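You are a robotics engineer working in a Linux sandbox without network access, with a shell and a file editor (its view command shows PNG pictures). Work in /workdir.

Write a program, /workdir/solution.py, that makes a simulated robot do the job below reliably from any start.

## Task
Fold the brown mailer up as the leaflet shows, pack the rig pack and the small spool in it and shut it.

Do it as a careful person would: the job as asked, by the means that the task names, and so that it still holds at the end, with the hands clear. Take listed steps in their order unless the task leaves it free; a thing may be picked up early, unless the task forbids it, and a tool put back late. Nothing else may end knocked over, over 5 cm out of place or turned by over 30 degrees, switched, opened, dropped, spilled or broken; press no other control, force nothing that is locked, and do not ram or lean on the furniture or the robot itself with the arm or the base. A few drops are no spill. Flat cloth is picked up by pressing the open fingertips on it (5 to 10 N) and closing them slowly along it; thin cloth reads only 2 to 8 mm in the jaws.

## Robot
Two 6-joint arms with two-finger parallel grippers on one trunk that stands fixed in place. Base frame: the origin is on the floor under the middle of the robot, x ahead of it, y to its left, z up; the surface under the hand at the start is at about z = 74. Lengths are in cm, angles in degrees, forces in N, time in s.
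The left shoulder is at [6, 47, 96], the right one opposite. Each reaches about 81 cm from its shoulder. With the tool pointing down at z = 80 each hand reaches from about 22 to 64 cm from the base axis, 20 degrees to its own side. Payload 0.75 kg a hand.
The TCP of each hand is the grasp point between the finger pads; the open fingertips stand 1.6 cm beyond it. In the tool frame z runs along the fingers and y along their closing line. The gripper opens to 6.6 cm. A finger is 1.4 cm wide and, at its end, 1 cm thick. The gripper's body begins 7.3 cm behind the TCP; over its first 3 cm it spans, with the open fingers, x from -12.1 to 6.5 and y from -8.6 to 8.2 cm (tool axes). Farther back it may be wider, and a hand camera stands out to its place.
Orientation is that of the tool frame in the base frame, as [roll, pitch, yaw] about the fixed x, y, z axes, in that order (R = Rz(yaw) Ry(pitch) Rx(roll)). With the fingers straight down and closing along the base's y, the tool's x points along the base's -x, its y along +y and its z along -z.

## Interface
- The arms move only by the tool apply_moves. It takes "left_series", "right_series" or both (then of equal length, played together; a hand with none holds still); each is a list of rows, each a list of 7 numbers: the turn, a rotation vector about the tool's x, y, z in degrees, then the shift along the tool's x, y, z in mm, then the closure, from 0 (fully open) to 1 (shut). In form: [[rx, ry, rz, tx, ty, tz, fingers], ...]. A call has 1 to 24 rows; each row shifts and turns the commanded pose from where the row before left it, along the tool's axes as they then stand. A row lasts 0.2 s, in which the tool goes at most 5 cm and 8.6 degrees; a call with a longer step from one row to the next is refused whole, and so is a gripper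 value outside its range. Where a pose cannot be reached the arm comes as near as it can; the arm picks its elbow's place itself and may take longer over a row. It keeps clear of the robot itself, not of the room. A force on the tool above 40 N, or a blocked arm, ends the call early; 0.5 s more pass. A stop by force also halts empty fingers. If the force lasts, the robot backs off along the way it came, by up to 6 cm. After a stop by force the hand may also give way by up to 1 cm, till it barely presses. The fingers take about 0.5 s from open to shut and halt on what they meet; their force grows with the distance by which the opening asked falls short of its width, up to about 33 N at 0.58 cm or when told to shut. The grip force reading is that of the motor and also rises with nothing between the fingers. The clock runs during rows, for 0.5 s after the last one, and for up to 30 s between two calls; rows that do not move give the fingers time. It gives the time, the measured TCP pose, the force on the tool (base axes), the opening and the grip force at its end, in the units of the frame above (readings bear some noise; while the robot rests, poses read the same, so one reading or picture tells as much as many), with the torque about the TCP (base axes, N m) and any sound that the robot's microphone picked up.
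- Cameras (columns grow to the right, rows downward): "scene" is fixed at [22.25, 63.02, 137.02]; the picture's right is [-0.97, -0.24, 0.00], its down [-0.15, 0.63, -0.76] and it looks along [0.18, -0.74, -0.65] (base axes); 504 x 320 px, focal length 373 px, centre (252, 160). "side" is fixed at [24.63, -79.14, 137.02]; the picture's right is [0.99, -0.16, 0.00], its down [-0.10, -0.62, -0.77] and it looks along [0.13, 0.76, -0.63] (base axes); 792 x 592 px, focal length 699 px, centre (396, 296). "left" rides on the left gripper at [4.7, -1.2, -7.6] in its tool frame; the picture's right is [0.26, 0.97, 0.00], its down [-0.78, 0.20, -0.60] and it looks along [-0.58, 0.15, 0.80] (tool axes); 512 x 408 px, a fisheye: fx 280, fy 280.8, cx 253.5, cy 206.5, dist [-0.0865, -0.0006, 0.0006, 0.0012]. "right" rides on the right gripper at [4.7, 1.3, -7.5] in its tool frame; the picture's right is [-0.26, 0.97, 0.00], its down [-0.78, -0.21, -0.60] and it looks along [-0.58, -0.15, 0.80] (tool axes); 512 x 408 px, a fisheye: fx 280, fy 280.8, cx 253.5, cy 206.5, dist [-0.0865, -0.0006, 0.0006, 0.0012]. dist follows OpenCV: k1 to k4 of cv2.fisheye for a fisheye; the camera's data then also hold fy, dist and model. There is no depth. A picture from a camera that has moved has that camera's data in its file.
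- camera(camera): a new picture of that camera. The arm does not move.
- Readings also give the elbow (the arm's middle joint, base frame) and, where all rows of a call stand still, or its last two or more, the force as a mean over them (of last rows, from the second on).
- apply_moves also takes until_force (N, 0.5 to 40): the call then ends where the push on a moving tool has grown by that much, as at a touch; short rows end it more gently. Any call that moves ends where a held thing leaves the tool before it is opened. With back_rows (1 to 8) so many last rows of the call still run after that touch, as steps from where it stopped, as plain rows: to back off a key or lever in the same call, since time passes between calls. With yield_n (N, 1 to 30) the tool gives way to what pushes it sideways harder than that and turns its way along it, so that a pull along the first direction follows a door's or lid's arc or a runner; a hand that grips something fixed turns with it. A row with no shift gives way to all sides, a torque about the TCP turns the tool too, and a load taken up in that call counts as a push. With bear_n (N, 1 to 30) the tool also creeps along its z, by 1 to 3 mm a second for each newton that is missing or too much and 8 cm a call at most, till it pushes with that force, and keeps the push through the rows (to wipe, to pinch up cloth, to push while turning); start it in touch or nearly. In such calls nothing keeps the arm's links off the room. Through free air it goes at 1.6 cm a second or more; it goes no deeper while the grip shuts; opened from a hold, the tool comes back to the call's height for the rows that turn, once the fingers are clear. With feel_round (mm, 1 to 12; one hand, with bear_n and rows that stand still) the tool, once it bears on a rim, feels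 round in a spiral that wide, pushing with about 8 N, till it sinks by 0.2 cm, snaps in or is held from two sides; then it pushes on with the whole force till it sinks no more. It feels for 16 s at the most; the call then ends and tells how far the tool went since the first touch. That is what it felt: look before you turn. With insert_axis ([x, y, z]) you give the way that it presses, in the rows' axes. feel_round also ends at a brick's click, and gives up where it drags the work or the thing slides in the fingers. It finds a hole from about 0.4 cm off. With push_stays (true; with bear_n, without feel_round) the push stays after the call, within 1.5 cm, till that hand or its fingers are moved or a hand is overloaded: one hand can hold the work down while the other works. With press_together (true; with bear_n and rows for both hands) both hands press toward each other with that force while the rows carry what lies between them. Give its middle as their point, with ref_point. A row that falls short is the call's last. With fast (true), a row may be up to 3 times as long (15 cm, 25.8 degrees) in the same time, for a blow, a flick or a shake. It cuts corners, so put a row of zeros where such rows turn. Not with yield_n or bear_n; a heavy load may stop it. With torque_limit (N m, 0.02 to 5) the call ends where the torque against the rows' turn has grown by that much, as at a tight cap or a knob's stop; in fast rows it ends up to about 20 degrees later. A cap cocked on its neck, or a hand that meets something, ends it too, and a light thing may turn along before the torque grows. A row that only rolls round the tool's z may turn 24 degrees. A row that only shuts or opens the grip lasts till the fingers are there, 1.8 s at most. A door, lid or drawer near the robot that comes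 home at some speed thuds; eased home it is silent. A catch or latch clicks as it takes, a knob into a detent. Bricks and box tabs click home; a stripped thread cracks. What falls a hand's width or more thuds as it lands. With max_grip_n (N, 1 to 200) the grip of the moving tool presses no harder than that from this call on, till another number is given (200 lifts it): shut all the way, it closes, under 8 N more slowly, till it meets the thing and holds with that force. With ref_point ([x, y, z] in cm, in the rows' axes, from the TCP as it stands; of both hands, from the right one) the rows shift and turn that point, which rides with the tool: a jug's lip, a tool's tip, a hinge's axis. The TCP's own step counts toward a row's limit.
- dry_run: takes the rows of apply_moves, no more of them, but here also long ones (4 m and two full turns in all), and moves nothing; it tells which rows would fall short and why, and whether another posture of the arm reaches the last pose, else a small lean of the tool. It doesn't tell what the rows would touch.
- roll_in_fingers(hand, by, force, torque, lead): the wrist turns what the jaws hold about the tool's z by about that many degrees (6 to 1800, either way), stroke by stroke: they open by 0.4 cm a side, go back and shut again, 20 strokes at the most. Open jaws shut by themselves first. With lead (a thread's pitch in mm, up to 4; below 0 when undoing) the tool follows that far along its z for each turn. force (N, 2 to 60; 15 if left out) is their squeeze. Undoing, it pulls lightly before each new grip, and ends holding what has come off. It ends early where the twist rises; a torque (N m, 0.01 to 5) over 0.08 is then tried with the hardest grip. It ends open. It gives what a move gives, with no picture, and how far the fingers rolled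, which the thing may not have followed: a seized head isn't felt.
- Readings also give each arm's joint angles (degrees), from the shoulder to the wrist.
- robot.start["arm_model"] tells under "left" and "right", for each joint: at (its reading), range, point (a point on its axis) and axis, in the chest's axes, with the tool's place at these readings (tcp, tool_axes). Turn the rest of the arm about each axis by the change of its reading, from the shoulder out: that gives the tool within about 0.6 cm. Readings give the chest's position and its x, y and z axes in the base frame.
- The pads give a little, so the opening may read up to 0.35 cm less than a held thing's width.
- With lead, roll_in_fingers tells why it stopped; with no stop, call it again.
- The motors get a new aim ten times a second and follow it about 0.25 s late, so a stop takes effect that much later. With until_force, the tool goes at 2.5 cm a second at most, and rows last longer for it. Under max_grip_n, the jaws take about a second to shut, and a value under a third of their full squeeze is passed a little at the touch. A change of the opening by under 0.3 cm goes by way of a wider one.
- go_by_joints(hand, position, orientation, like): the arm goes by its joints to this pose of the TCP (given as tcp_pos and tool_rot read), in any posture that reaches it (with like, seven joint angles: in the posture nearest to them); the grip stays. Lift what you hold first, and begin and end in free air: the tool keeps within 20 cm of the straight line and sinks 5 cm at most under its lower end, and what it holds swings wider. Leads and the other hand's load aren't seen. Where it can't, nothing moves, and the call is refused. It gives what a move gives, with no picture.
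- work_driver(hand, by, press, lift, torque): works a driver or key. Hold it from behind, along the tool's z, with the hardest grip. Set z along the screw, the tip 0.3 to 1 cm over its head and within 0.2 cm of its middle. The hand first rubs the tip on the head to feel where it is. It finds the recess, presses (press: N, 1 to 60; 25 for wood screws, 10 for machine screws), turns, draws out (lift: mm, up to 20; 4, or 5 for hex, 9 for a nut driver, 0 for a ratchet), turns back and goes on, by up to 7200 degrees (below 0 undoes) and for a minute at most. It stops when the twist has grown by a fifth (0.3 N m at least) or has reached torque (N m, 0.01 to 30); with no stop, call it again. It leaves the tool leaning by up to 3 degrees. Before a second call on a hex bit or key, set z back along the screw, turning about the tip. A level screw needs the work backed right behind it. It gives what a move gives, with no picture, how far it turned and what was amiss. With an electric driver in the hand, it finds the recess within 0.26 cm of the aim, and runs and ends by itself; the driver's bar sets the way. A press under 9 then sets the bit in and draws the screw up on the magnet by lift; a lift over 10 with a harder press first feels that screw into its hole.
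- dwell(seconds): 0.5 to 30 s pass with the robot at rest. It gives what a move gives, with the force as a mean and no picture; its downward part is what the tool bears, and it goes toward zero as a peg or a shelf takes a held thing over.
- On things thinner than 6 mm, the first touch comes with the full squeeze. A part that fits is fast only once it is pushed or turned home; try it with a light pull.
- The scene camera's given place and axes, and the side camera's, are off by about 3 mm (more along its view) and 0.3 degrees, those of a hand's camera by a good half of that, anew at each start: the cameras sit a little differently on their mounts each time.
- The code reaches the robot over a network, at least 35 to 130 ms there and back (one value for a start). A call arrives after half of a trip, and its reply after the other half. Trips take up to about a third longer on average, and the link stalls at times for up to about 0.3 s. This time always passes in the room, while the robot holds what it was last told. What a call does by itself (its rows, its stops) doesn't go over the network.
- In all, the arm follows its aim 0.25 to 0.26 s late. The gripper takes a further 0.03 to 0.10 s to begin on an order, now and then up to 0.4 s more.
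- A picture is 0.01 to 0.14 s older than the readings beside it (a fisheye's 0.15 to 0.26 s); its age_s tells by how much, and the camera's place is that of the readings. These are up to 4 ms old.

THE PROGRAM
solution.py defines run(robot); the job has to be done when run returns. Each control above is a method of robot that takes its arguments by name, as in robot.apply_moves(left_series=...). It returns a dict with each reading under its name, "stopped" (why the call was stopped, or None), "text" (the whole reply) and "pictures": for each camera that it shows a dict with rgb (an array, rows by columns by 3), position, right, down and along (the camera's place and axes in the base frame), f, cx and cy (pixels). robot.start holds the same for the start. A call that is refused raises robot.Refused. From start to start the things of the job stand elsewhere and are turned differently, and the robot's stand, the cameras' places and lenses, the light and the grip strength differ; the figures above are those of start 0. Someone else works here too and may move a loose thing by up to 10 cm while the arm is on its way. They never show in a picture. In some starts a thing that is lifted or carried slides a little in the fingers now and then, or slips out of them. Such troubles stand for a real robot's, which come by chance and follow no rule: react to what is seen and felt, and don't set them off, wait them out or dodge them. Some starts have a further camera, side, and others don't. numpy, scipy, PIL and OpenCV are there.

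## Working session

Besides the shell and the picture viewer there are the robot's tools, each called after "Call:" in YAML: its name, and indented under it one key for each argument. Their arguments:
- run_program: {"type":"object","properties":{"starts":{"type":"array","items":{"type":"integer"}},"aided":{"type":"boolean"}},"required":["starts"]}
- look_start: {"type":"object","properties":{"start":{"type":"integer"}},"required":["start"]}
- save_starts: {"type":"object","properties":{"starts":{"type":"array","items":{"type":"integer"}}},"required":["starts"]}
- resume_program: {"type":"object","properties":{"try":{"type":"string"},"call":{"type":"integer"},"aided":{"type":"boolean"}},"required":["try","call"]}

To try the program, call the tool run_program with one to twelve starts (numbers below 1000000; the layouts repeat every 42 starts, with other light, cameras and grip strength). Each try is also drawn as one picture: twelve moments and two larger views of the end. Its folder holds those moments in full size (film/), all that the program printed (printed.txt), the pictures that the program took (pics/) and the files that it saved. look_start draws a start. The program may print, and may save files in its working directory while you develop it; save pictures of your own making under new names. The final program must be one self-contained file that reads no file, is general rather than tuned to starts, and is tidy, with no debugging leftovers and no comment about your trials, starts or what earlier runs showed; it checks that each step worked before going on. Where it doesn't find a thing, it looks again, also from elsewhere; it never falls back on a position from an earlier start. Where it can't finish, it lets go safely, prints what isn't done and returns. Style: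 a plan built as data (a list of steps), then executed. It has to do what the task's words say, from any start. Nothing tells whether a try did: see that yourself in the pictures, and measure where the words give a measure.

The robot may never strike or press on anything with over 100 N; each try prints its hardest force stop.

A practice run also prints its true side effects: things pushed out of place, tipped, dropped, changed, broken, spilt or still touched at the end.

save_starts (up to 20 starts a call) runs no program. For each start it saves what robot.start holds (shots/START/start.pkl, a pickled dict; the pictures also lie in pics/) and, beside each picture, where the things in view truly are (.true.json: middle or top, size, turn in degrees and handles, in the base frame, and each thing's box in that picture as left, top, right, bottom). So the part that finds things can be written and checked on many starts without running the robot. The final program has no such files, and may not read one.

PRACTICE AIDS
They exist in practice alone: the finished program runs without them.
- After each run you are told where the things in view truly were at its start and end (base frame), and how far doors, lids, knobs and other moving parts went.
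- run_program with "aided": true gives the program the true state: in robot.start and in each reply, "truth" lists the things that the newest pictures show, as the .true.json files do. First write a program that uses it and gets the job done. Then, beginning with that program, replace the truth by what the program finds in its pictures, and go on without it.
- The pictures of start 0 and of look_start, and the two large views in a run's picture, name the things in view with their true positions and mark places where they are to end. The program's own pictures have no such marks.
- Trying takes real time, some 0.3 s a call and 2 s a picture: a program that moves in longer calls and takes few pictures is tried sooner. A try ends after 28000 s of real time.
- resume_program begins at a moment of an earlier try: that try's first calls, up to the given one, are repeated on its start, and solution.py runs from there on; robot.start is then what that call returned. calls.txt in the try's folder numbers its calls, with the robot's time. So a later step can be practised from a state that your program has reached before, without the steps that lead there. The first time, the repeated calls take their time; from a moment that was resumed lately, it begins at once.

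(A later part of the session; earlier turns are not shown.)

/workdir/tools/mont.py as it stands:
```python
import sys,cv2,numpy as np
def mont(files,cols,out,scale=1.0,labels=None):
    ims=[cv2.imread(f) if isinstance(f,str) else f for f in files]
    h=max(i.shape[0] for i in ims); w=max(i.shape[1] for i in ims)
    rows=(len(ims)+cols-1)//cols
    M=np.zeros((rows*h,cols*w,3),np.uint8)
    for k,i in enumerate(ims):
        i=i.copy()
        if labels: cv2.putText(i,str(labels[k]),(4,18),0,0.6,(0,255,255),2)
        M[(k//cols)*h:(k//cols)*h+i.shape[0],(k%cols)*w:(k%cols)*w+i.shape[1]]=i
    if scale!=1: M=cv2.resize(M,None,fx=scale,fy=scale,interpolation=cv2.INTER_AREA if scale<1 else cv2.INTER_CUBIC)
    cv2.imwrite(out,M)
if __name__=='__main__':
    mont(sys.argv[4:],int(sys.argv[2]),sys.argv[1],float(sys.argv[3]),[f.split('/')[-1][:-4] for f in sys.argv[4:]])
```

View /workdir/view/m1.png

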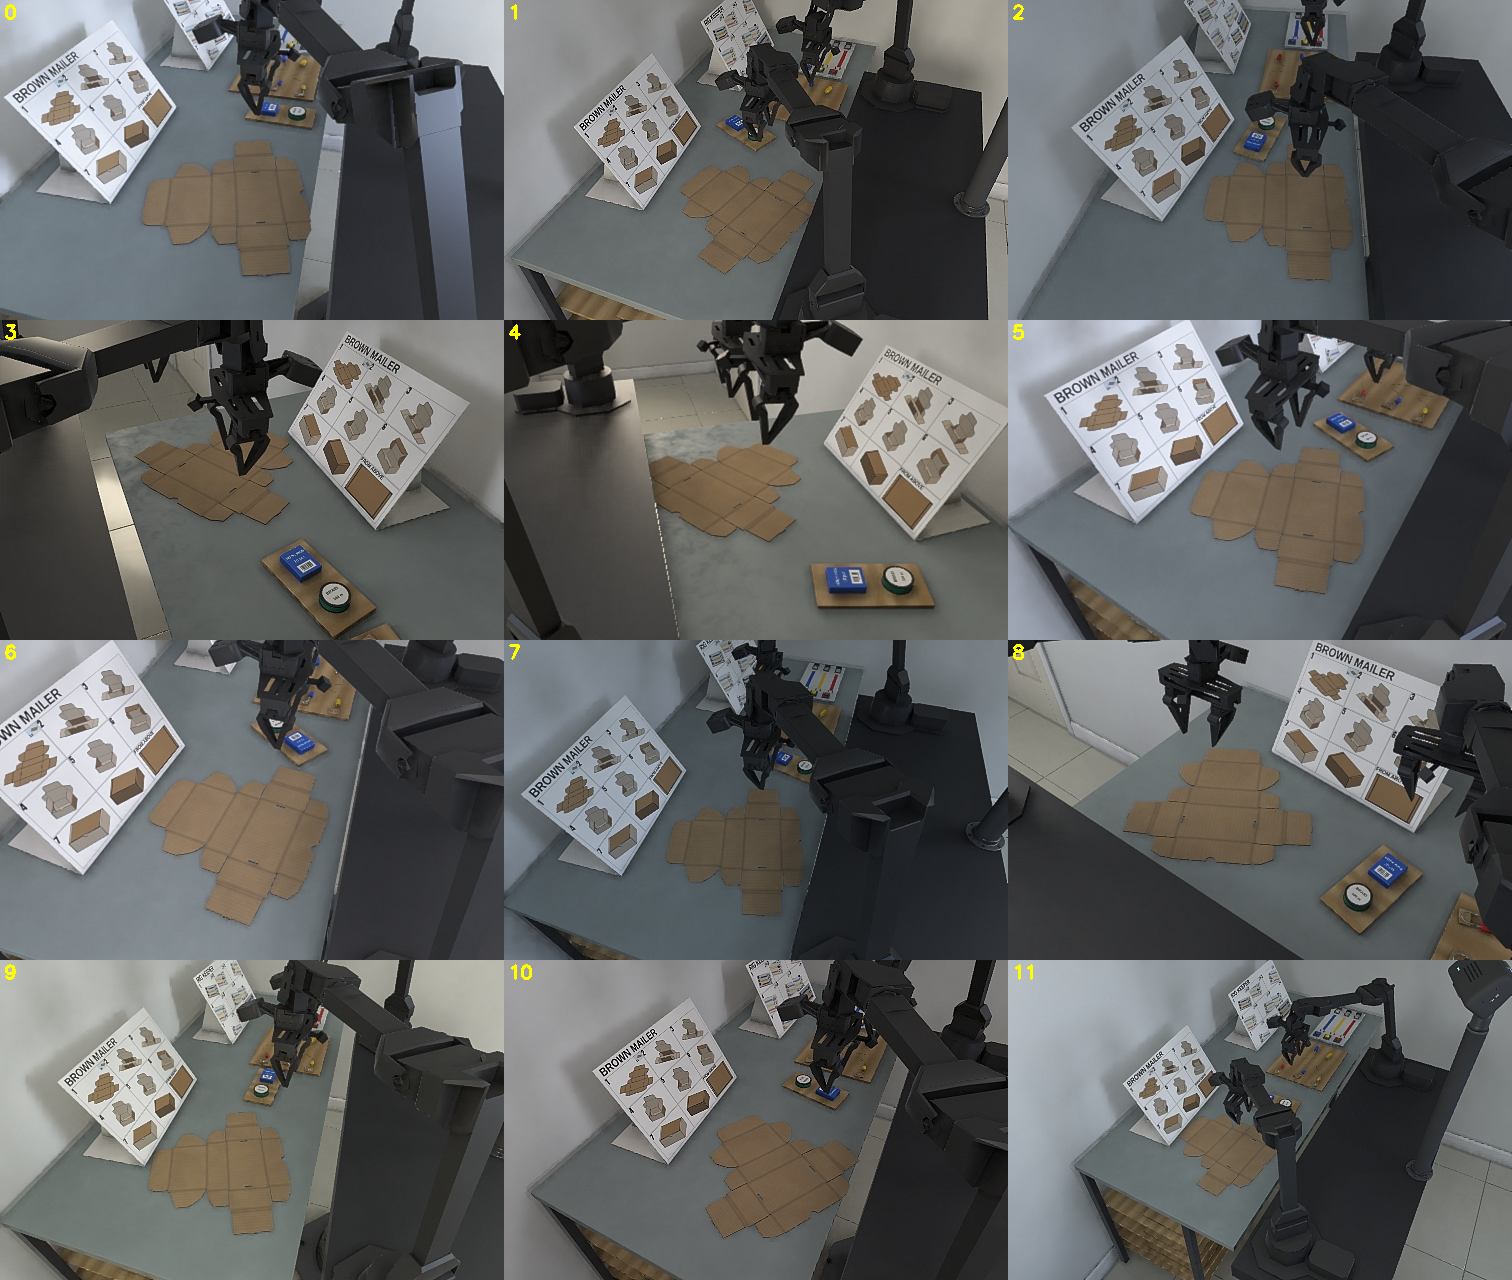

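View /workdir/view/m2.png

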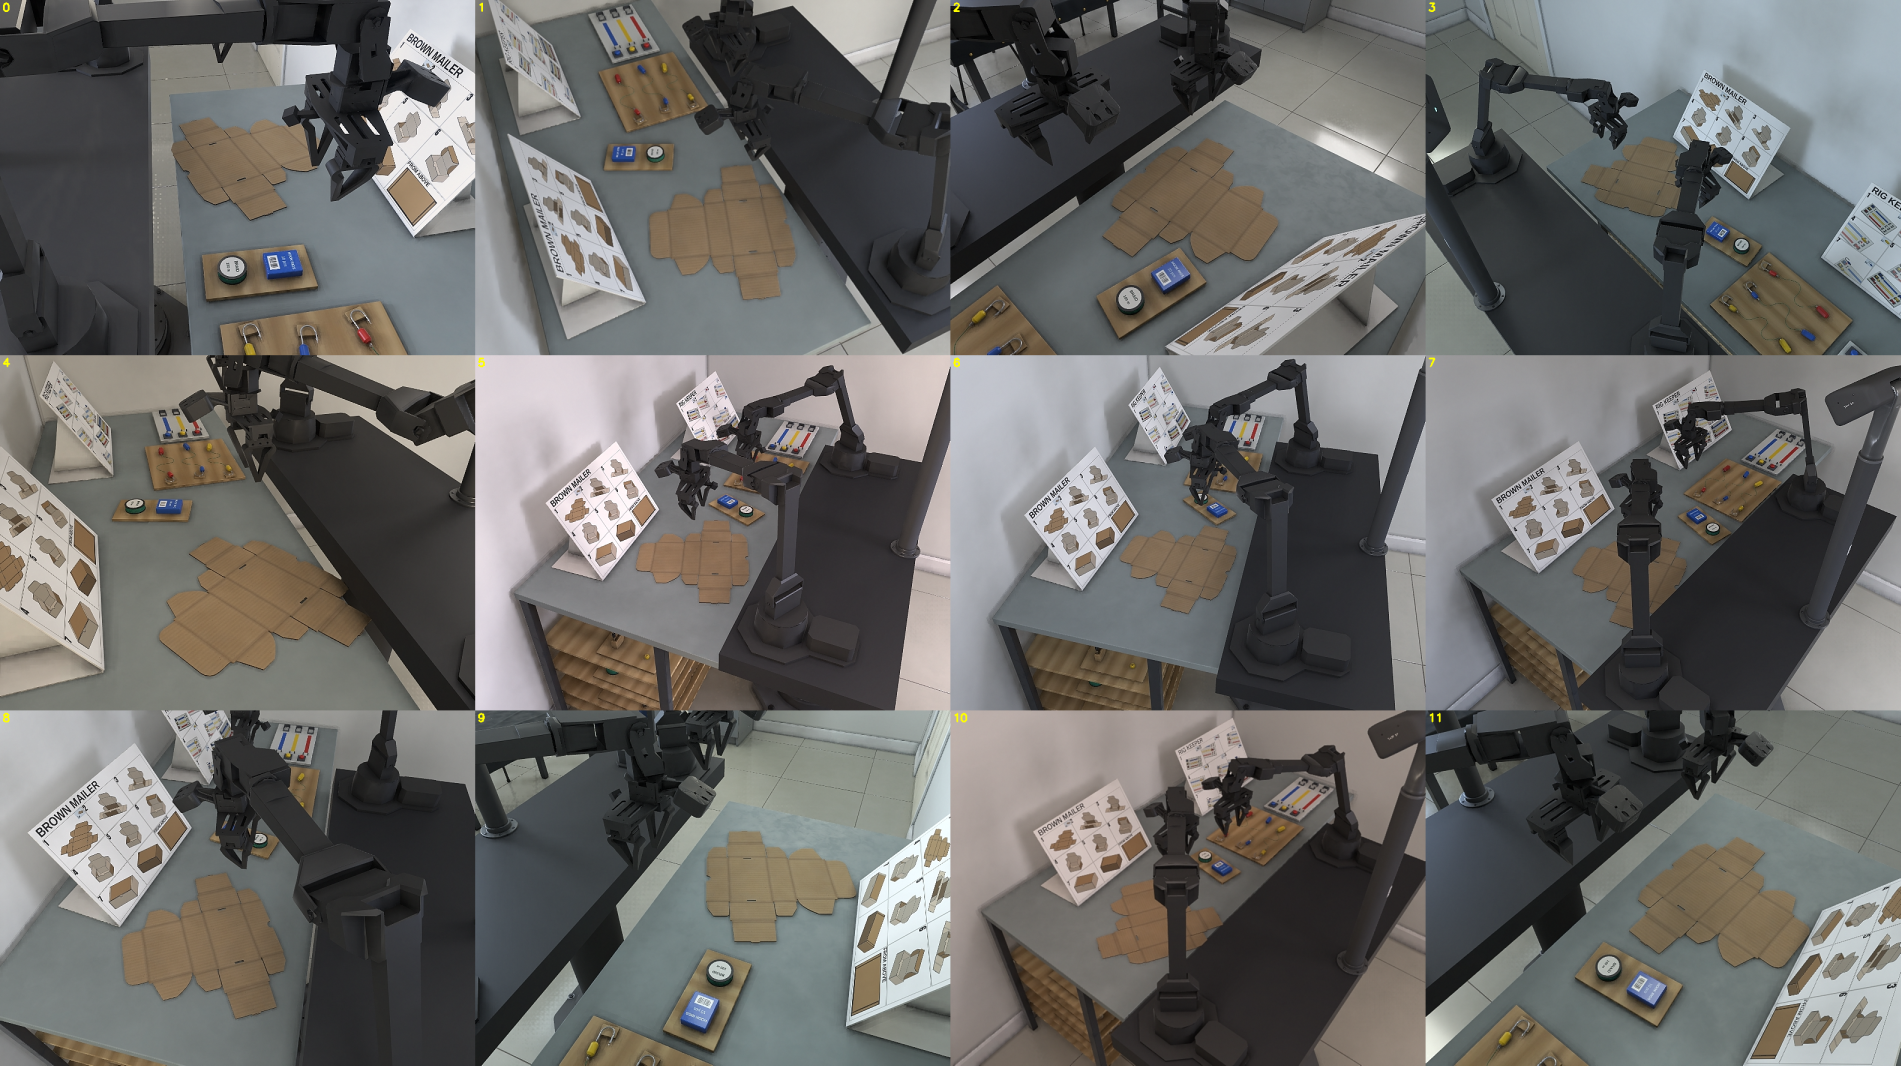

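```bash
cd /workdir; python3 -c "
import sys; sys.path.insert(0,'tools')
from mont import mont
mont([f'shots/{s}/pics/000_side.png' for s in range(12,42)],6,'view/m2.png',0.4,list(range(12,42)))
"; python3 - <<'E'
import json,glob,numpy as np
# gather parts in mailer frame
P={}
for s in range(42):
    T={}
    for f in glob.glob(f'/workdir/shots/{s}/pics/*.true.json'):
        for t in json.load(open(f))['things']: T[t['name']]=t
    m=T['brown mailer']; a=np.radians(m['yaw']); R=np.array([[np.cos(a),-np.sin(a),0],[np.sin(a),np.cos(a),0],[0,0,1]]); c=np.array(m['centre'])
    for n,t in T.items():
        if n.startswith('brown mailer ') and 'pivot' in t:
            P.setdefault(n,[]).append(np.r_[R.T@(np.array(t['centre'])-c),R.T@(np.array(t['pivot'])-c),R.T@np.array(t['axis']),t['now'],t['shut_open'], R.T@(np.array(t['handles'][0])-c) if 'handles' in t else [0,0,0]])
        if n=='brown mailer inside': P.setdefault(n,[]).append(np.r_[R.T@(np.array(t['top'])-c),t['size']])
        if not n.startswith('brown mailer '): P.setdefault(n,[]).append(np.array(t.get('size',[0])))
np.set_printoptions(precision=2,suppress=True,linewidth=200)
for n,v in P.items(): print(n,len(v),np.mean(v,0),np.std(v,0).max().round(2))
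E
```

```text
brown mailer 42 [17.6 10.3  0.3] 0.0
rig pack 42 [5.  6.5 1.7] 0.0
brown mailer inside 42 [ 0.   0.4  0.2 13.2  7.6] 0.04
small spool 42 [5.4 5.4 1.7] 0.0
brown mailer back wall 39 [-0.    8.07  0.   -0.01  5.16  0.    1.    0.    0.    0.   90.    0.    0.    0.    0.  ] 0.05
brown mailer front wall 36 [ 0.01 -8.01  0.    0.   -5.16  0.   -1.   -0.    0.    0.   90.    0.    0.    0.    0.  ] 0.07
brown mailer left outer wall 40 [-11.75  -0.     0.    -8.83   0.     0.    -0.     1.     0.     0.    90.     0.     0.     0.     0.  ] 0.08
blue beaded hook 7 [6.7 3.3 1.4] 0.0
brown mailer left back ear 37 [-10.75   7.91   0.    -8.5    8.12   0.    -0.     1.     0.     0.    90.     0.   -12.45   7.51   0.  ] 0.07
brown mailer left front ear 37 [-10.73  -7.92   0.    -8.48  -8.13   0.    -0.     1.     0.     0.    90.     0.   -12.43  -7.54   0.  ] 0.07
red beaded hook 6 [6.7 3.3 1.4] 0.0
brown mailer left wall top 30 [-14.99  -0.01   0.   -14.63   0.     0.    -0.     1.     0.     0.    90.     0.     0.     0.     0.  ] 0.09
yellow beaded hook 8 [6.7 3.3 1.4] 0.0
brown mailer right outer wall 38 [11.76  0.01  0.    8.84  0.01  0.    0.   -1.    0.    0.   90.    0.    0.    0.    0.  ] 0.08
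order board 24 [10.  20.   0.9] 0.0
brown mailer right back ear 30 [10.72  7.91  0.    8.48  8.14  0.    0.   -1.    0.    0.   90.    0.   12.43  7.54  0.  ] 0.08
brown mailer right front ear 36 [10.74 -7.9   0.    8.5  -8.12  0.    0.   -1.    0.    0.   90.    0.   12.44 -7.51  0.  ] 0.08
brown mailer right wall top 32 [15.    0.    0.   14.62  0.01  0.    0.   -1.    0.    0.   90.    0.    0.    0.    0.  ] 0.09
brown mailer lid 23 [-0.01 15.95  0.   -0.01 10.95  0.    1.    0.    0.    0.   90.    0.    0.    0.    0.  ] 0.1
brown mailer right inner wall 27 [18.13 -0.01  0.   15.31  0.    0.    0.   -1.    0.    0.   90.    0.   20.21 -0.    0.  ] 0.12
brown mailer right lid wing 12 [ 9.78 15.99  0.    7.66 15.78  0.    0.   -1.    0.    0.   90.    0.   11.77 17.    0.  ] 0.1
brown mailer left inner wall 18 [-18.13  -0.03   0.   -15.3   -0.02   0.    -0.     1.     0.     0.    90.     0.   -20.21  -0.03   0.  ] 0.12
brown mailer left lid wing 12 [ -9.82  15.98   0.    -7.71  15.79   0.    -0.     1.     0.     0.    90.     0.   -11.82  17.01   0.  ] 0.08
blue lead weight 2 [4.5 1.8 1.6] 0.0
yellow lead weight 2 [4.5 1.8 1.6] 0.0
rig keeper 2 [33.  18.   2.7] 0.0
red lead weight 2 [4.5 1.8 1.6] 0.0
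mailer leaflet 1 [42.  19.3 26.5] 0.0
brown mailer tuck flap 1 [ 0.13 23.43  0.    0.09 20.96  0.    1.   -0.01  0.    0.   90.    0.    0.12 25.27  0.  ] 0.0
blue rig braid 1 [0.] 0.0
rig parts board 1 [32.  28.   1.5] 0.0
```

View /workdir/view/m2.png

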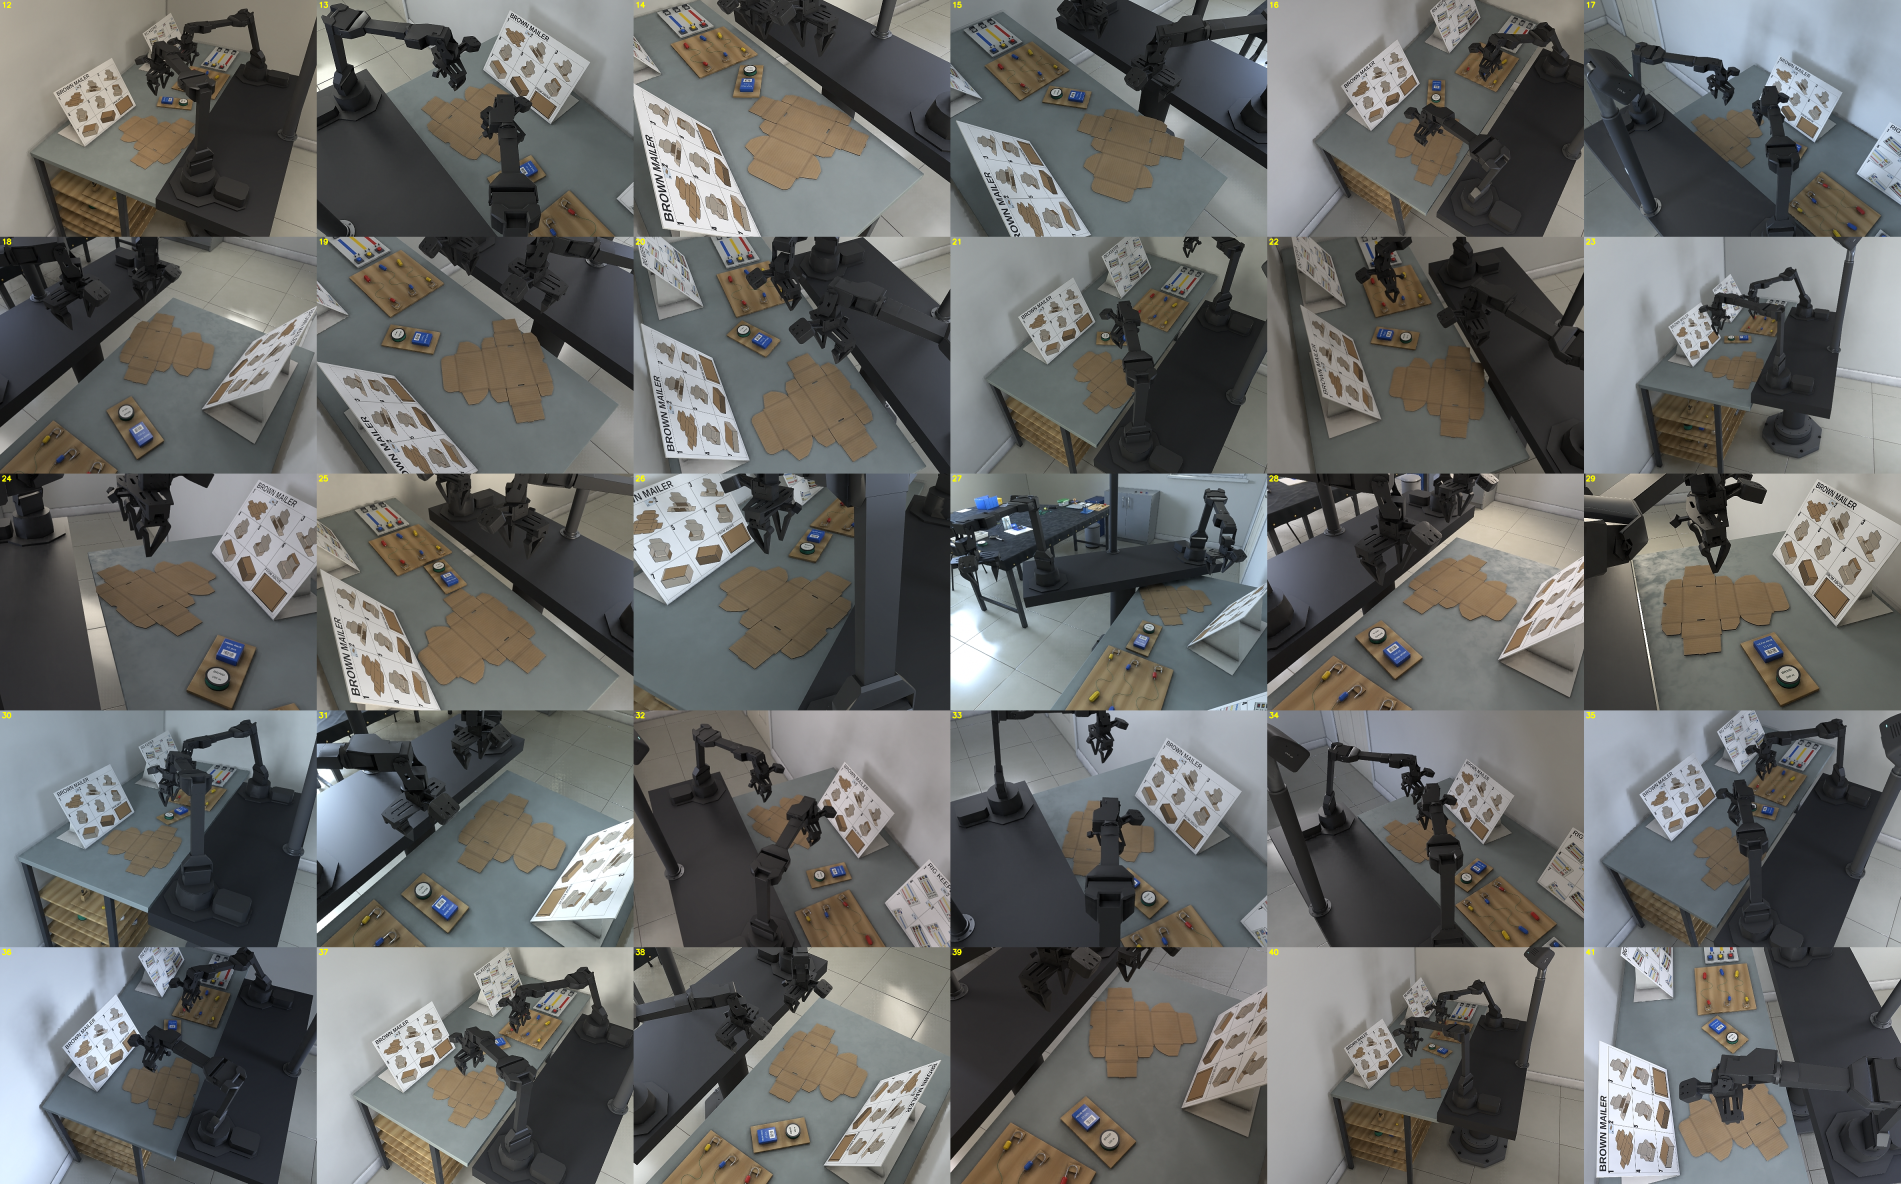

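```bash
cd /workdir; python3 - <<'E'
import cv2
a=cv2.imread('shots/29/pics/000_side.png')[0:400,440:792]
b=cv2.imread('shots/26/pics/000_side.png')[0:400,0:352]
import numpy as np
cv2.imwrite('view/l.png',cv2.resize(np.hstack([a,b]),None,fx=2.6,fy=2.6,interpolation=cv2.INTER_CUBIC))
E
grep -l leaflet shots/*/pics/*.true.json; cat shots/27/pics/000_side.true.json; python3 -c "
import pickle
d=pickle.load(open('shots/27/start.pkl','rb'));print(d['text'])"
```

```text
shots/27/pics/000_left.true.json
shots/27/pics/000_right.true.json
shots/27/pics/000_scene.true.json
shots/27/pics/000_side.true.json
{"time_s": 0.0, "things": [{"name": "brown mailer", "centre": [29.3, 11.7, 74.1], "size": [17.6, 10.3, 0.3], "yaw": -13.0, "tilt": 0, "foot_top_z": [74.0, 74.3], "box": [497, 291, 564, 340]}, {"name": "rig pack", "centre": [56.0, -13.4, 75.7], "size": [5.0, 6.5, 1.7], "yaw": -137.0, "tilt": 0, "foot_top_z": [74.9, 76.6], "box": [457, 401, 498, 441]}, {"name": "brown mailer inside", "top": [29.4, 12.1, 74.3], "size": [13.2, 7.6], "yaw": -13.0}, {"name": "small spool", "centre": [49.6, -6.7, 75.7], "size": [5.4, 5.4, 1.7], "yaw": -137.0, "tilt": 0, "foot_top_z": [74.9, 76.6], "box": [481, 374, 512, 401]}, {"name": "brown mailer right lid wing", "centre": [42.5, 25.0, 74.1], "handles": [[44.7, 25.5, 74.1]], "moves": "turns", "axis": [-0.23, -0.97, 0.0], "pivot": [40.4, 25.3, 74.1], "now": 0.0, "shut_open": [90.0, 0.0], "box": [591, 331, 634, 347]}, {"name": "mailer leaflet", "centre": [63.5, 27.5, 87.3], "size": [42.0, 19.3, 26.5], "yaw": -65.0, "tilt": 0, "foot_top_z": [74.0, 100.5], "box": [591, 272, 792, 505]}, {"name": "brown mailer tuck flap", "centre": [34.7, 34.5, 74.1], "handles": [[35.1, 36.3, 74.1]], "moves": "turns", "axis": [0.97, -0.23, 0.0], "pivot": [34.1, 32.1, 74.1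], "now": -0.0, "shut_open": [90.0, 0.0], "box": [608, 291, 653, 330]}, {"name": "brown mailer lid", "centre": [33.0, 27.2, 74.1], "moves": "turns", "axis": [0.97, -0.23, 0.0], "pivot": [31.8, 22.4, 74.1], "now": -0.0, "shut_open": [90.0, 0.0], "box": [566, 291, 635, 334]}, {"name": "brown mailer right back ear", "centre": [41.6, 16.9, 74.1], "handles": [[43.1, 16.1, 74.1]], "moves": "turns", "axis": [-0.23, -0.97, 0.0], "pivot": [39.4, 17.6, 74.1], "now": 0.0, "shut_open": [90.0, 0.0], "box": [566, 335, 593, 351]}, {"name": "brown mailer back wall", "centre": [31.1, 19.6, 74.1], "moves": "turns", "axis": [0.97, -0.23, 0.0], "pivot": [30.5, 16.7, 74.1], "now": -0.0, "shut_open": [90.0, 0.0], "box": [541, 291, 591, 337]}, {"name": "brown mailer right outer wall", "centre": [40.7, 9.0, 74.1], "moves": "turns", "axis": [-0.23, -0.97, 0.0], "pivot": [37.9, 9.7, 74.1], "now": -0.0, "shut_open": [90.0, 0.0], "box": [516, 337, 575, 359]}, {"name": "brown mailer right wall top", "centre": [43.8, 8.2, 74.1], "moves": "turns", "axis": [-0.23, -0.97, 0.0], "pivot": [43.5, 8.3, 74.1], "now": -0.0, "shut_open": [90.0, 0.0], "box": [525, 355, 573, 360]}, {"name": "brown mailer right inner wall", "centre": [46.9, 7.5, 74.1], "handles": [[48.9, 7.0, 74.1]], "moves": "turns", "axis": [-0.23, -0.97, 0.0], "pivot": [44.2, 8.2, 74.1], "now": -0.0, "shut_open": [90.0, 0.0], "box": [526, 357, 582, 380]}, {"name": "brown mailer left lid wing", "centre": [23.4, 29.5, 74.1], "handles": [[21.7, 31.0, 74.1]], "moves": "turns", "axis": [0.23, 0.97, 0.0], "pivot": [25.5, 28.9, 74.1], "now": 0.0, "shut_open": [90.0, 0.0], "box": [566, 280, 604, 293]}, {"name": "brown mailer left back ear", "centre": [20.7, 21.9, 74.1], "handles": [[18.9, 21.9, 74.1]], "moves": "turns", "axis": [0.23, 0.97, 0.0], "pivot":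 [22.9, 21.6, 74.1], "now": 0.0, "shut_open": [90.0, 0.0], "box": [537, 280, 563, 292]}, {"name": "brown mailer right front ear", "centre": [37.9, 1.5, 74.1], "handles": [[39.6, 1.5, 74.1]], "moves": "turns", "axis": [-0.23, -0.97, 0.0], "pivot": [35.6, 1.8, 74.1], "now": -0.0, "shut_open": [90.0, 0.0], "box": [490, 339, 520, 355]}]}time: 0.0
left_tcp_pos: [44.71, 28.6, 97.32]
left_tool_rot: [179.8, -0.5, 179.9]
left_ft_force: [-0.1, 0.1, 0.3]
left_torque: [0.01, -0.04, -0.02]
left_grip_width: 6.61
left_finger_force: 0.1
left_joint angles: [25.4, 15.3, 0.0, 86.4, 0.0, 78.9, 25.2]
left_elbow: [18.66, 40.91, 123.44]
right_tcp_pos: [34.57, -69.51, 105.14]
right_tool_rot: [178.7, -1.7, 180.0]
right_ft_force: [0.0, -0.3, -0.8]
right_torque: [0.01, 0.01, -0.01]
right_grip_width: 6.6
right_finger_force: 0.0
right_joint angles: [-38.2, 2.3, 0.0, 89.0, 0.0, 90.9, -38.3]
right_elbow: [11.64, -51.32, 125.65]
chest position: [-0.0, 0.01, 95.99]
chest axes: [[1.0, 0.0, 0.0], [0.0, 1.0, 0.0], [0.0, 0.0, 1.0]]
```

View /workdir/view/l.png

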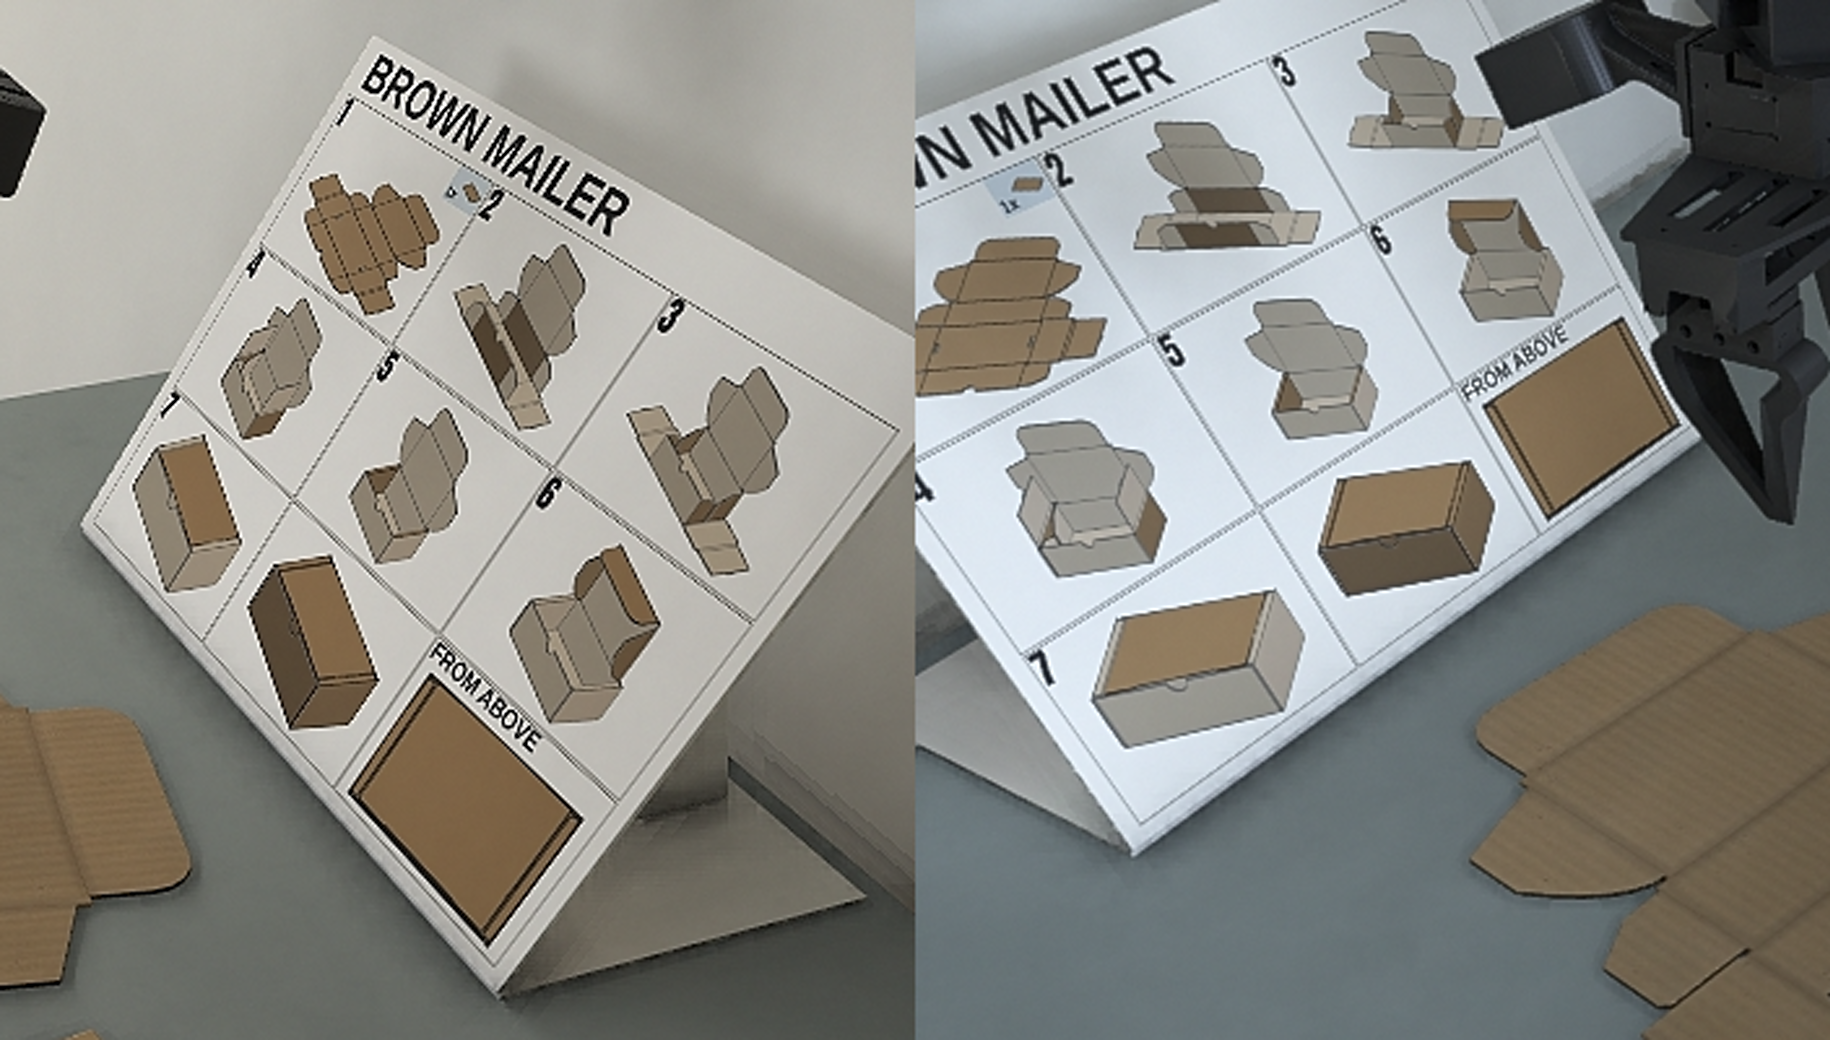

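```bash
cd /workdir; cat > solution.py <<'E'
import numpy as np, os, sys, time
from scipy.spatial.transform import Rotation as Rot
def pose(r,h):
    return np.array(r[h+'_tcp_pos']), Rot.from_euler('xyz',r[h+'_tool_rot'],degrees=True).as_matrix()
def rows_to(p,R,p1,R1,g,step=3.0,ang=7.0):
    rv=Rot.from_matrix(R.T@R1).as_rotvec()
    n=int(max(1,np.ceil(np.linalg.norm(p1-p)/step),np.ceil(np.degrees(np.linalg.norm(rv))/ang)))
    out=[];Rc=R.copy()
    for i in range(n):
        out.append(list(np.degrees(rv/n))+list(Rc.T@((p1-p)/n)*10)+[g])
        Rc=Rc@Rot.from_rotvec(rv/n).as_matrix()
    return [[float(v) for v in r] for r in out]
def run(robot):
    print(os.getcwd(), [a for a in dir(robot) if not a.startswith('_')])
    r=robot.start
    print(r.keys())
    p,R=pose(r,'left')
    for i in range(2):
        r=robot.apply_moves(left_series=[[0,0,0,0,0,0,0]])
        print(r['text']); print(r.keys(), list(r['pictures']))
    R0=np.diag([-1.,1,-1])
    def go(p1,R1,g=0):
        nonlocal p,R
        rows=rows_to(p,R,np.array(p1,float),R1,g)
        print(robot.dry_run(left_series=rows)['text'])
        t=time.time()
        r=robot.apply_moves(left_series=rows)
        p,R=np.array(p1,float),R1
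        print('cmd',p1,Rot.from_matrix(R1).as_euler('xyz',degrees=True).round(1),'got',r['left_tcp_pos'],r['left_tool_rot'],r['left_ft_force'],r['time'],r['stopped'],time.time()-t)
        return r
    Ry=lambda a:Rot.from_euler('y',a,degrees=True).as_matrix()
    go([48,8,100],Ry(-25)@R0); c=robot.camera(camera='left'); print(c['text'],c.keys())
    go([53,8,96],Ry(-25)@R0); robot.camera(camera='left')
    go([36,6,100],Ry(30)@R0); robot.camera(camera='left')
    go([33,4,90],Ry(30)@R0,1); robot.camera(camera='left')
    go([44,6,88],Ry(30)@R0,1); robot.camera(camera='left')
    go([35,-25,85],R0,1); r=robot.camera(camera='side'); robot.camera(camera='right')
    print(r.get('truth'))
E
```

```text
(no output)
```

Call:
run_program:
  starts: [0]
  aided: true

```text
start 0: the program ran to its end; ended at 12 s after 21 calls; force stops 0; side effects: none; picture: runs/004_start0/film.png
truly, at the start (base frame, cm): brown mailer middle [35.6, 3.3, 74.1], turned -72.0 degrees; rig pack middle [41.0, -31.7, 75.7], turned -92.0 degrees; brown mailer inside top [36.0, 3.5, 74.3], turned -72.0 degrees; small spool middle [31.7, -31.4, 75.7], turned -92.0 degrees; brown mailer back wall middle [43.3, 5.8, 74.1], turned to -0.0 degrees (shut 90.0, open 0.0); brown mailer front wall middle [28.0, 0.9, 74.1], turned to 0.0 degrees (shut 90.0, open 0.0); brown mailer left outer wall middle [32.1, 14.5, 74.1], turned to -0.0 degrees (shut 90.0, open 0.0); blue beaded hook middle [41.2, -47.6, 75.6], turned -96.0 degrees; brown mailer left back ear middle [39.9, 16.0, 74.1], turned to 0.0 degrees (shut 90.0, open 0.0); brown mailer left front ear middle [24.8, 11.2, 74.1], turned to -0.0 degrees (shut 90.0, open 0.0); red beaded hook middle [50.9, -46.2, 75.6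], turned -76.0 degrees; brown mailer left wall top middle [31.1, 17.6, 74.1], turned to -0.0 degrees (shut 90.0, open 0.0); yellow beaded hook middle [32.7, -45.8, 75.6], turned -82.0 degrees; brown mailer right outer wall middle [39.2, -7.9, 74.1], turned to -0.0 degrees (shut 90.0, open 0.0); order board middle [36.5, -31.6, 74.4], turned -92.0 degrees; brown mailer right back ear middle [46.4, -4.5, 74.1], turned to 0.0 degrees (shut 90.0, open 0.0)
truly, at the end (base frame, cm): brown mailer middle [35.6, 3.3, 74.1], turned -72.0 degrees; rig pack middle [41.0, -31.7, 75.7], turned -92.0 degrees; brown mailer inside top [36.0, 3.5, 74.3], turned -72.0 degrees; small spool middle [31.7, -31.4, 75.7], turned -92.0 degrees; brown mailer back wall middle [43.3, 5.8, 74.1], turned to -0.0 degrees (shut 90.0, open 0.0); brown mailer lid middle [50.8, 8.1, 74.1], turned to -0.0 degrees (shut 90.0, open 0.0); brown mailer right back ear middle [46.4, -4.5, 74.1], turned to 0.0 degrees (shut 90.0, open 0.0); brown mailer right lid wing middle [53.8, -1.2, 74.1], turned to 0.0 degrees (shut 90.0, open 0.0); brown mailer left back ear middle [39.9, 16.0, 74.1], turned to 0.0 degrees (shut 90.0, open 0.0); brown mailer right outer wall middle [39.2, -7.9, 74.1], turned to -0.0 degrees (shut 90.0, open 0.0); brown mailer left lid wing middle [47.9, 17.5, 74.1], turned to 0.0 degrees (shut 90.0, open 0.0); brown mailer tuck flap middle [58.0, 10.4, 74.1], turned to -0.0 degrees (shut 90.0, open 0.0); brown mailer right wall top middle [40.1, -11.0, 74.1], turned to -0.0 degrees (shut 90.0, open 0.0); brown mailer left outer wall middle [32.1, 14.5, 74.1], turned to -0.0 degrees (shut 90.0, open 0.0); brown mailer front wall middle [28.0, 0.9, 74.1], turned to 0.0 degrees (shut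 90.0, open 0.0); brown mailer right inner wall middle [41.1, -14.0, 74.1], turned to -0.0 degrees (shut 90.0, open 0.0)
truly, parts that move: brown mailer back wall turns from 90 (shut) to 0 (open) degrees: -0 at the start, -0 to -0 on the way, -0 at the end; brown mailer front wall turns from 90 (shut) to 0 (open) degrees: 0 at the start, 0 to 0 on the way, 0 at the end; brown mailer left outer wall turns from 90 (shut) to 0 (open) degrees: -0 at the start, -0 to -0 on the way, -0 at the end; brown mailer left back ear turns from 90 (shut) to 0 (open) degrees: 0 at the start, 0 to 0 on the way, 0 at the end; brown mailer left front ear turns from 90 (shut) to 0 (open) degrees: -0 at the start, -0 to -0 on the way, -0 at the end; brown mailer left wall top turns from 90 (shut) to 0 (open) degrees: -0 at the start, -0 to -0 on the way, -0 at the end; brown mailer right outer wall turns from 90 (shut) to 0 (open) degrees: -0 at the start, -0 to -0 on the way, -0 at the end; brown mailer right back ear turns from 90 (shut) to 0 (open) degrees: 0 at the start, 0 to 0 on the way, 0 at the end
all spool', 'centre': [31.7, -31.4, 75.7], 'size': [5.4, 5.4, 1.7], 'yaw': -92.0, 'tilt': 0, 'foot_top_z': [74.9, 76.6]}, {'name': 'brown mailer back wall', 'centre': [43.3, 5.8, 74.1], 'moves': 'turns', 'axis': [0.3, -0.95, 0.0], 'pivot': [40.5, 4.9, 74.1], 'now': -0.0, 'shut_open': [90.0, 0.0]}, {'name': 'brown mailer lid', 'centre': [50.8, 8.1, 74.1], 'moves': 'turns', 'axis': [0.3, -0.95, 0.0], 'pivot': [46.1, 6.6, 74.1], 'now': -0.0, 'shut_open': [90.0, 0.0]}, {'name': 'brown mailer right back ear', 'centre': [46.4, -4.5, 74.1], 'handles': [[46.5, -6.3, 74.1]], 'moves': 'turns', 'axis': [-0.95, -0.3, 0.0], 'pivot': [45.9, -2.3, 74.1], 'now': 0.0, 'shut_open': [90.0, 0.0]}, {'name':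 'brown mailer right lid wing', 'centre': [53.8, -1.2, 74.1], 'handles': [[55.4, -2.8, 74.1]], 'moves': 'turns', 'axis': [-0.95, -0.3, 0.0], 'pivot': [53.0, 0.7, 74.1], 'now': 0.0, 'shut_open': [90.0, 0.0]}, {'name': 'brown mailer left back ear', 'centre': [39.9, 16.0, 74.1], 'handles': [[39.0, 17.5, 74.1]], 'moves': 'turns', 'axis': [0.95, 0.3, 0.0], 'pivot': [40.8, 13.9, 74.1], 'now': 0.0, 'shut_open': [90.0, 0.0]}, {'name': 'brown mailer right outer wall', 'centre': [39.2, -7.9, 74.1], 'moves': 'turns', 'axis': [-0.95, -0.3, 0.0], 'pivot': [38.3, -5.1, 74.1], 'now': -0.0, 'shut_open': [90.0, 0.0]}, {'name': 'brown mailer left lid wing', 'centre': [47.9, 17.5, 74.1], 'handles': [[48.3, 19.7, 74.1]], 'moves': 'turns', 'axis': [0.95, 0.3, 0.0], 'pivot': [48.3, 15.4, 74.1], 'now': 0.0, 'shut_open': [90.0, 0.0]}, {'name': 'brown mailer tuck flap', 'centre': [58.0, 10.4, 74.1], 'handles': [[59.7, 10.9, 74.1]], 'moves': 'turns', 'axis': [0.3, -0.95, 0.0], 'pivot': [55.6, 9.6, 74.1], 'now': -0.0, 'shut_open': [90.0, 0.0]}, {'name': 'brown mailer right wall top', 'centre': [40.1, -11.0, 74.1], 'moves': 'turns', 'axis': [-0.95, -0.3, 0.0], 'pivot': [40.0, -10.6, 74.1], 'now': -0.0, 'shut_open': [90.0, 0.0]}, {'name': 'brown mailer left outer wall', 'centre': [32.1, 14.5, 74.1], 'moves': 'turns', 'axis': [0.95, 0.3, 0.0], 'pivot': [33.0, 11.8, 74.1], 'now': -0.0, 'shut_open': [90.0, 0.0]}, {'name': 'brown mailer front wall', 'centre': [28.0, 0.9, 74.1], 'moves': 'turns', 'axis': [-0.3, 0.95, 0.0], 'pivot': [30.7, 1.8, 74.1], 'now': 0.0, 'shut_open': [90.0, 0.0]}, {'name': 'brown mailer right inner wall', 'centre': [41.1, -14.0, 74.1], 'handles': [[41.7, -15.9, 74.1]], 'moves': 'turns', 'axis': [-0.95, -0.3, 0.0], 'pivot': [40.2, -11.3, 74.1], 'now': -0.0, 'shut_open': [90.0, 0.0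]}]
```

```bash
cd /workdir; ls -R runs | head -60; cut -c1-400 runs/004_start0/printed.txt; cat runs/004_start0/calls.txt | cut -c1-200; ls; ls pics
```

```text
runs:
004_start0

runs/004_start0:
calls.txt
film
film.png
pics
printed.txt
solution.py

runs/004_start0/film:
00_0s.png
01_0s.png
02_5s.png
03_5s.png
04_5s.png
05_5s.png
06_10s.png
07_10s.png
08_10s.png
09_10s.png
10_12s.png
11_12s.png

runs/004_start0/pics:
000_left.json
000_left.png
000_right.json
000_right.png
000_scene.json
000_scene.png
000_side.json
000_side.png
005_left.json
005_left.png
009_left.json
009_left.png
012_left.json
012_left.png
015_left.json
015_left.png
019_left.json
019_left.png
022_side.json
022_side.png
023_right.json
023_right.png
/workdir/runs/004_start0 ['Refused', 'start']
dict_keys(['stopped', 'text', 'time', 'left_tcp_pos', 'left_tool_rot', 'left_ft_force', 'left_torque', 'left_grip_width', 'left_finger_force', 'left_joint angles', 'left_elbow', 'right_tcp_pos', 'right_tool_rot', 'right_ft_force', 'right_torque', 'right_grip_width', 'right_finger_force', 'right_joint angles', 'right_elbow', 'chest position', 'chest axes', 'truth', 'pictures', 'arm_model'])
time: 0.9
left_tcp_pos: [34.95, 6.0, 102.19]
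left_tool_rot: [179.3, -0.4, 180.0]
left_ft_force: [0.8, -1.6, 2.3]
left_mean force: [1.47, -2.45, 1.69]
left_torque: [0.06, 0.08, 0.03]
left_grip_width: 6.61
left_finger_force: 0.0
left_joint angles: [54.8, 31.4, 0.0, 51.7, 0.0, 97.8, 54.7]
left_elbow: [18.04, 30.07, 118.69]
right_tcp_pos: [42.75, -40.87, 104.21]
right_tool_rot: [-179.8, -0.6, -180.0]
right_ft_force: [-0.1, 0.7, 0.8]
right_mean force: [0.5, 0.26, 0.03]
right_torque: [0.0, 0.01, -0.03]
right_grip_width: 6.59
right_finger_force: 0.0
right_joint angles: [9.5, 3.0, 0.0, 89.8, -0.1, 87.9, 9.5]
right_elbow: [13.41, -45.92, 125.62]
left joints allow a turn about the tool's z of: [230.0, -120.0]
chest position: [0.0, 0.01, 96.01]
chest axes: [[1.0, 0.0, 0.0], [0.0, 1.0, 0.0], [0.0, 0.0, 1.0]]
dict_keys(['stopped', 'text', 'time', 'left_tcp_pos', 'left_tool_rot', 'left_ft_force', 'left_mean force', 'left_torque', 'left_grip_width', 'left_finger_force', 'left_joint angles', 'left_elbow', 'right_tcp_pos', 'right_tool_rot', 'right_ft_force', 'right_mean force', 'right_torque', 'right_grip_width', 'right_finger_force', 'right_joint angles', 'right_elbow', "left joints allow a turn about the
time: 1.7
left_tcp_pos: [34.95, 6.01, 102.17]
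left_tool_rot: [179.3, -0.4, 180.0]
left_ft_force: [2.7, -2.8, 2.4]
left_mean force: [1.85, -2.09, 1.72]
left_torque: [0.06, 0.05, 0.01]
left_grip_width: 6.61
left_finger_force: 0.0
left_joint angles: [54.8, 31.4, 0.0, 51.7, 0.0, 97.7, 54.7]
left_elbow: [18.04, 30.07, 118.69]
right_tcp_pos: [42.75, -40.87, 104.2]
right_tool_rot: [-179.8, -0.6, -180.0]
right_ft_force: [0.6, 0.2, 0.3]
right_mean force: [0.71, 0.01, 0.35]
right_torque: [-0.02, -0.01, -0.02]
right_grip_width: 6.59
right_finger_force: 0.1
right_joint angles: [9.5, 3.0, 0.0, 89.8, -0.1, 87.8, 9.5]
right_elbow: [13.41, -45.92, 125.62]
left joints allow a turn about the tool's z of: [230.0, -120.0]
chest position: [0.0, 0.01, 96.01]
chest axes: [[1.0, 0.0, 0.0], [0.0, 1.0, 0.0], [0.0, 0.0, 1.0]]
dict_keys(['stopped', 'text', 'time', 'left_tcp_pos', 'left_tool_rot', 'left_ft_force', 'left_mean force', 'left_torque', 'left_grip_width', 'left_finger_force', 'left_joint angles', 'left_elbow', 'right_tcp_pos', 'right_tool_rot', 'right_ft_force', 'right_mean force', 'right_torque', 'right_grip_width', 'right_finger_force', 'right_joint angles', 'right_elbow', "left joints allow a turn about the
every row is in reach
cmd [48, 8, 100] [180.  25. 180.] got [47.59, 7.76, 100.94] [-179.0, 25.0, -179.8] [0.6, -0.9, 1.9] 3.5 None 1.071077585220337
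taken dict_keys(['stopped', 'text', 'taken', 'truth', 'pictures'])
every row is in reach
cmd [53, 8, 96] [180.  25. 180.] got [52.58, 8.07, 96.3] [-179.9, 24.8, -179.9] [-3.7, 3.9, -1.1] 5.1 None 0.7785351276397705
left hand would fall short: row 5, 6 (row 5: the arm is stretched; short by 0.6 cm and 2.0 degrees; no clear posture reaches the last pose from here; it does with the tool turned by [-26.0, 0.0, 15.0] degrees about the base axes)
cmd [36, 6, 100] [180. -30. 180.] got [42.32, 6.9, 98.88] [-179.7, -9.0, 179.8] [-2.5, 2.1, -0.3] 7.2 None 1.0753540992736816
every row is in reach
cmd [33, 4, 90] [180. -30. 180.] got [43.22, 4.94, 88.86] [-179.3, -9.0, -179.7] [0.7, -0.4, 1.4] 9.1 None 1.1071438789367676
left hand would fall short: row 1, 2, 3, 4 (row 1: the arm is stretched; short by 0.8 cm and 0.0 degrees; no clear posture reaches the last pose from here; it does with the tool turned by [-21.0, -21.0, 4.0] degrees about the base axes)
cmd [44, 6, 88] [180. -30. 180.] got [44.96, 5.2, 88.78] [-179.6, -9.2, -179.9] [-1.9, 1.3, 0.2] 10.3 None 1.2145717144012451
left hand would fall short: row 1, 2, 3, 4, 5, 6, 7, 8, 9, 10, 11 (row 1: joint 2 at its end (1 is at the shoulder); short by 2.5 cm and 2.0 degrees; no clear posture reaches the last pose from here)
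cmd [35, -25, 85] [180.   0. 180.] got [44.8, 4.62, 88.59] [-179.5, -8.2, -180.0] [-0.8, 0.3, 0.9] 11.4 None 0.9727516174316406
[{'name': 'brown mailer', 'centre': [35.6, 3.3, 74.1], 'size': [17.6, 10.3, 0.3], 'yaw': -72.0, 'tilt': 0, 'foot_top_z': [74.0, 74.3]}, {'name': 'rig pack', 'centre': [41.0, -31.7, 75.7], 'size': [5.0, 6.5, 1.7], 'yaw': -92.0, 'tilt': 0, 'foot_top_z': [74.9, 76.6]}, {'name': 'brown mailer inside', 'top': [36.0, 3.5, 74.3], 'size': [13.2, 7.6], 'yaw': -72.0}, {'name': 'small spool', 'centre': [31.7
1 0.9 s apply_moves
2 1.7 s apply_moves
3 1.9 s dry_run
4 3.5 s apply_moves
5 3.7 s camera
6 3.8 s dry_run
7 5.1 s apply_moves
8 5.2 s camera
9 5.3 s dry_run
10 7.2 s apply_moves
11 7.4 s camera
12 7.5 s dry_run
13 9.1 s apply_moves
14 9.2 s camera
15 9.4 s dry_run
16 10.3 s apply_moves
17 10.4 s camera
18 10.6 s dry_run
19 11.4 s apply_moves
20 11.5 s camera
21 11.7 s camera
pics
runs
shots
solution.py
start0
tools
view
```

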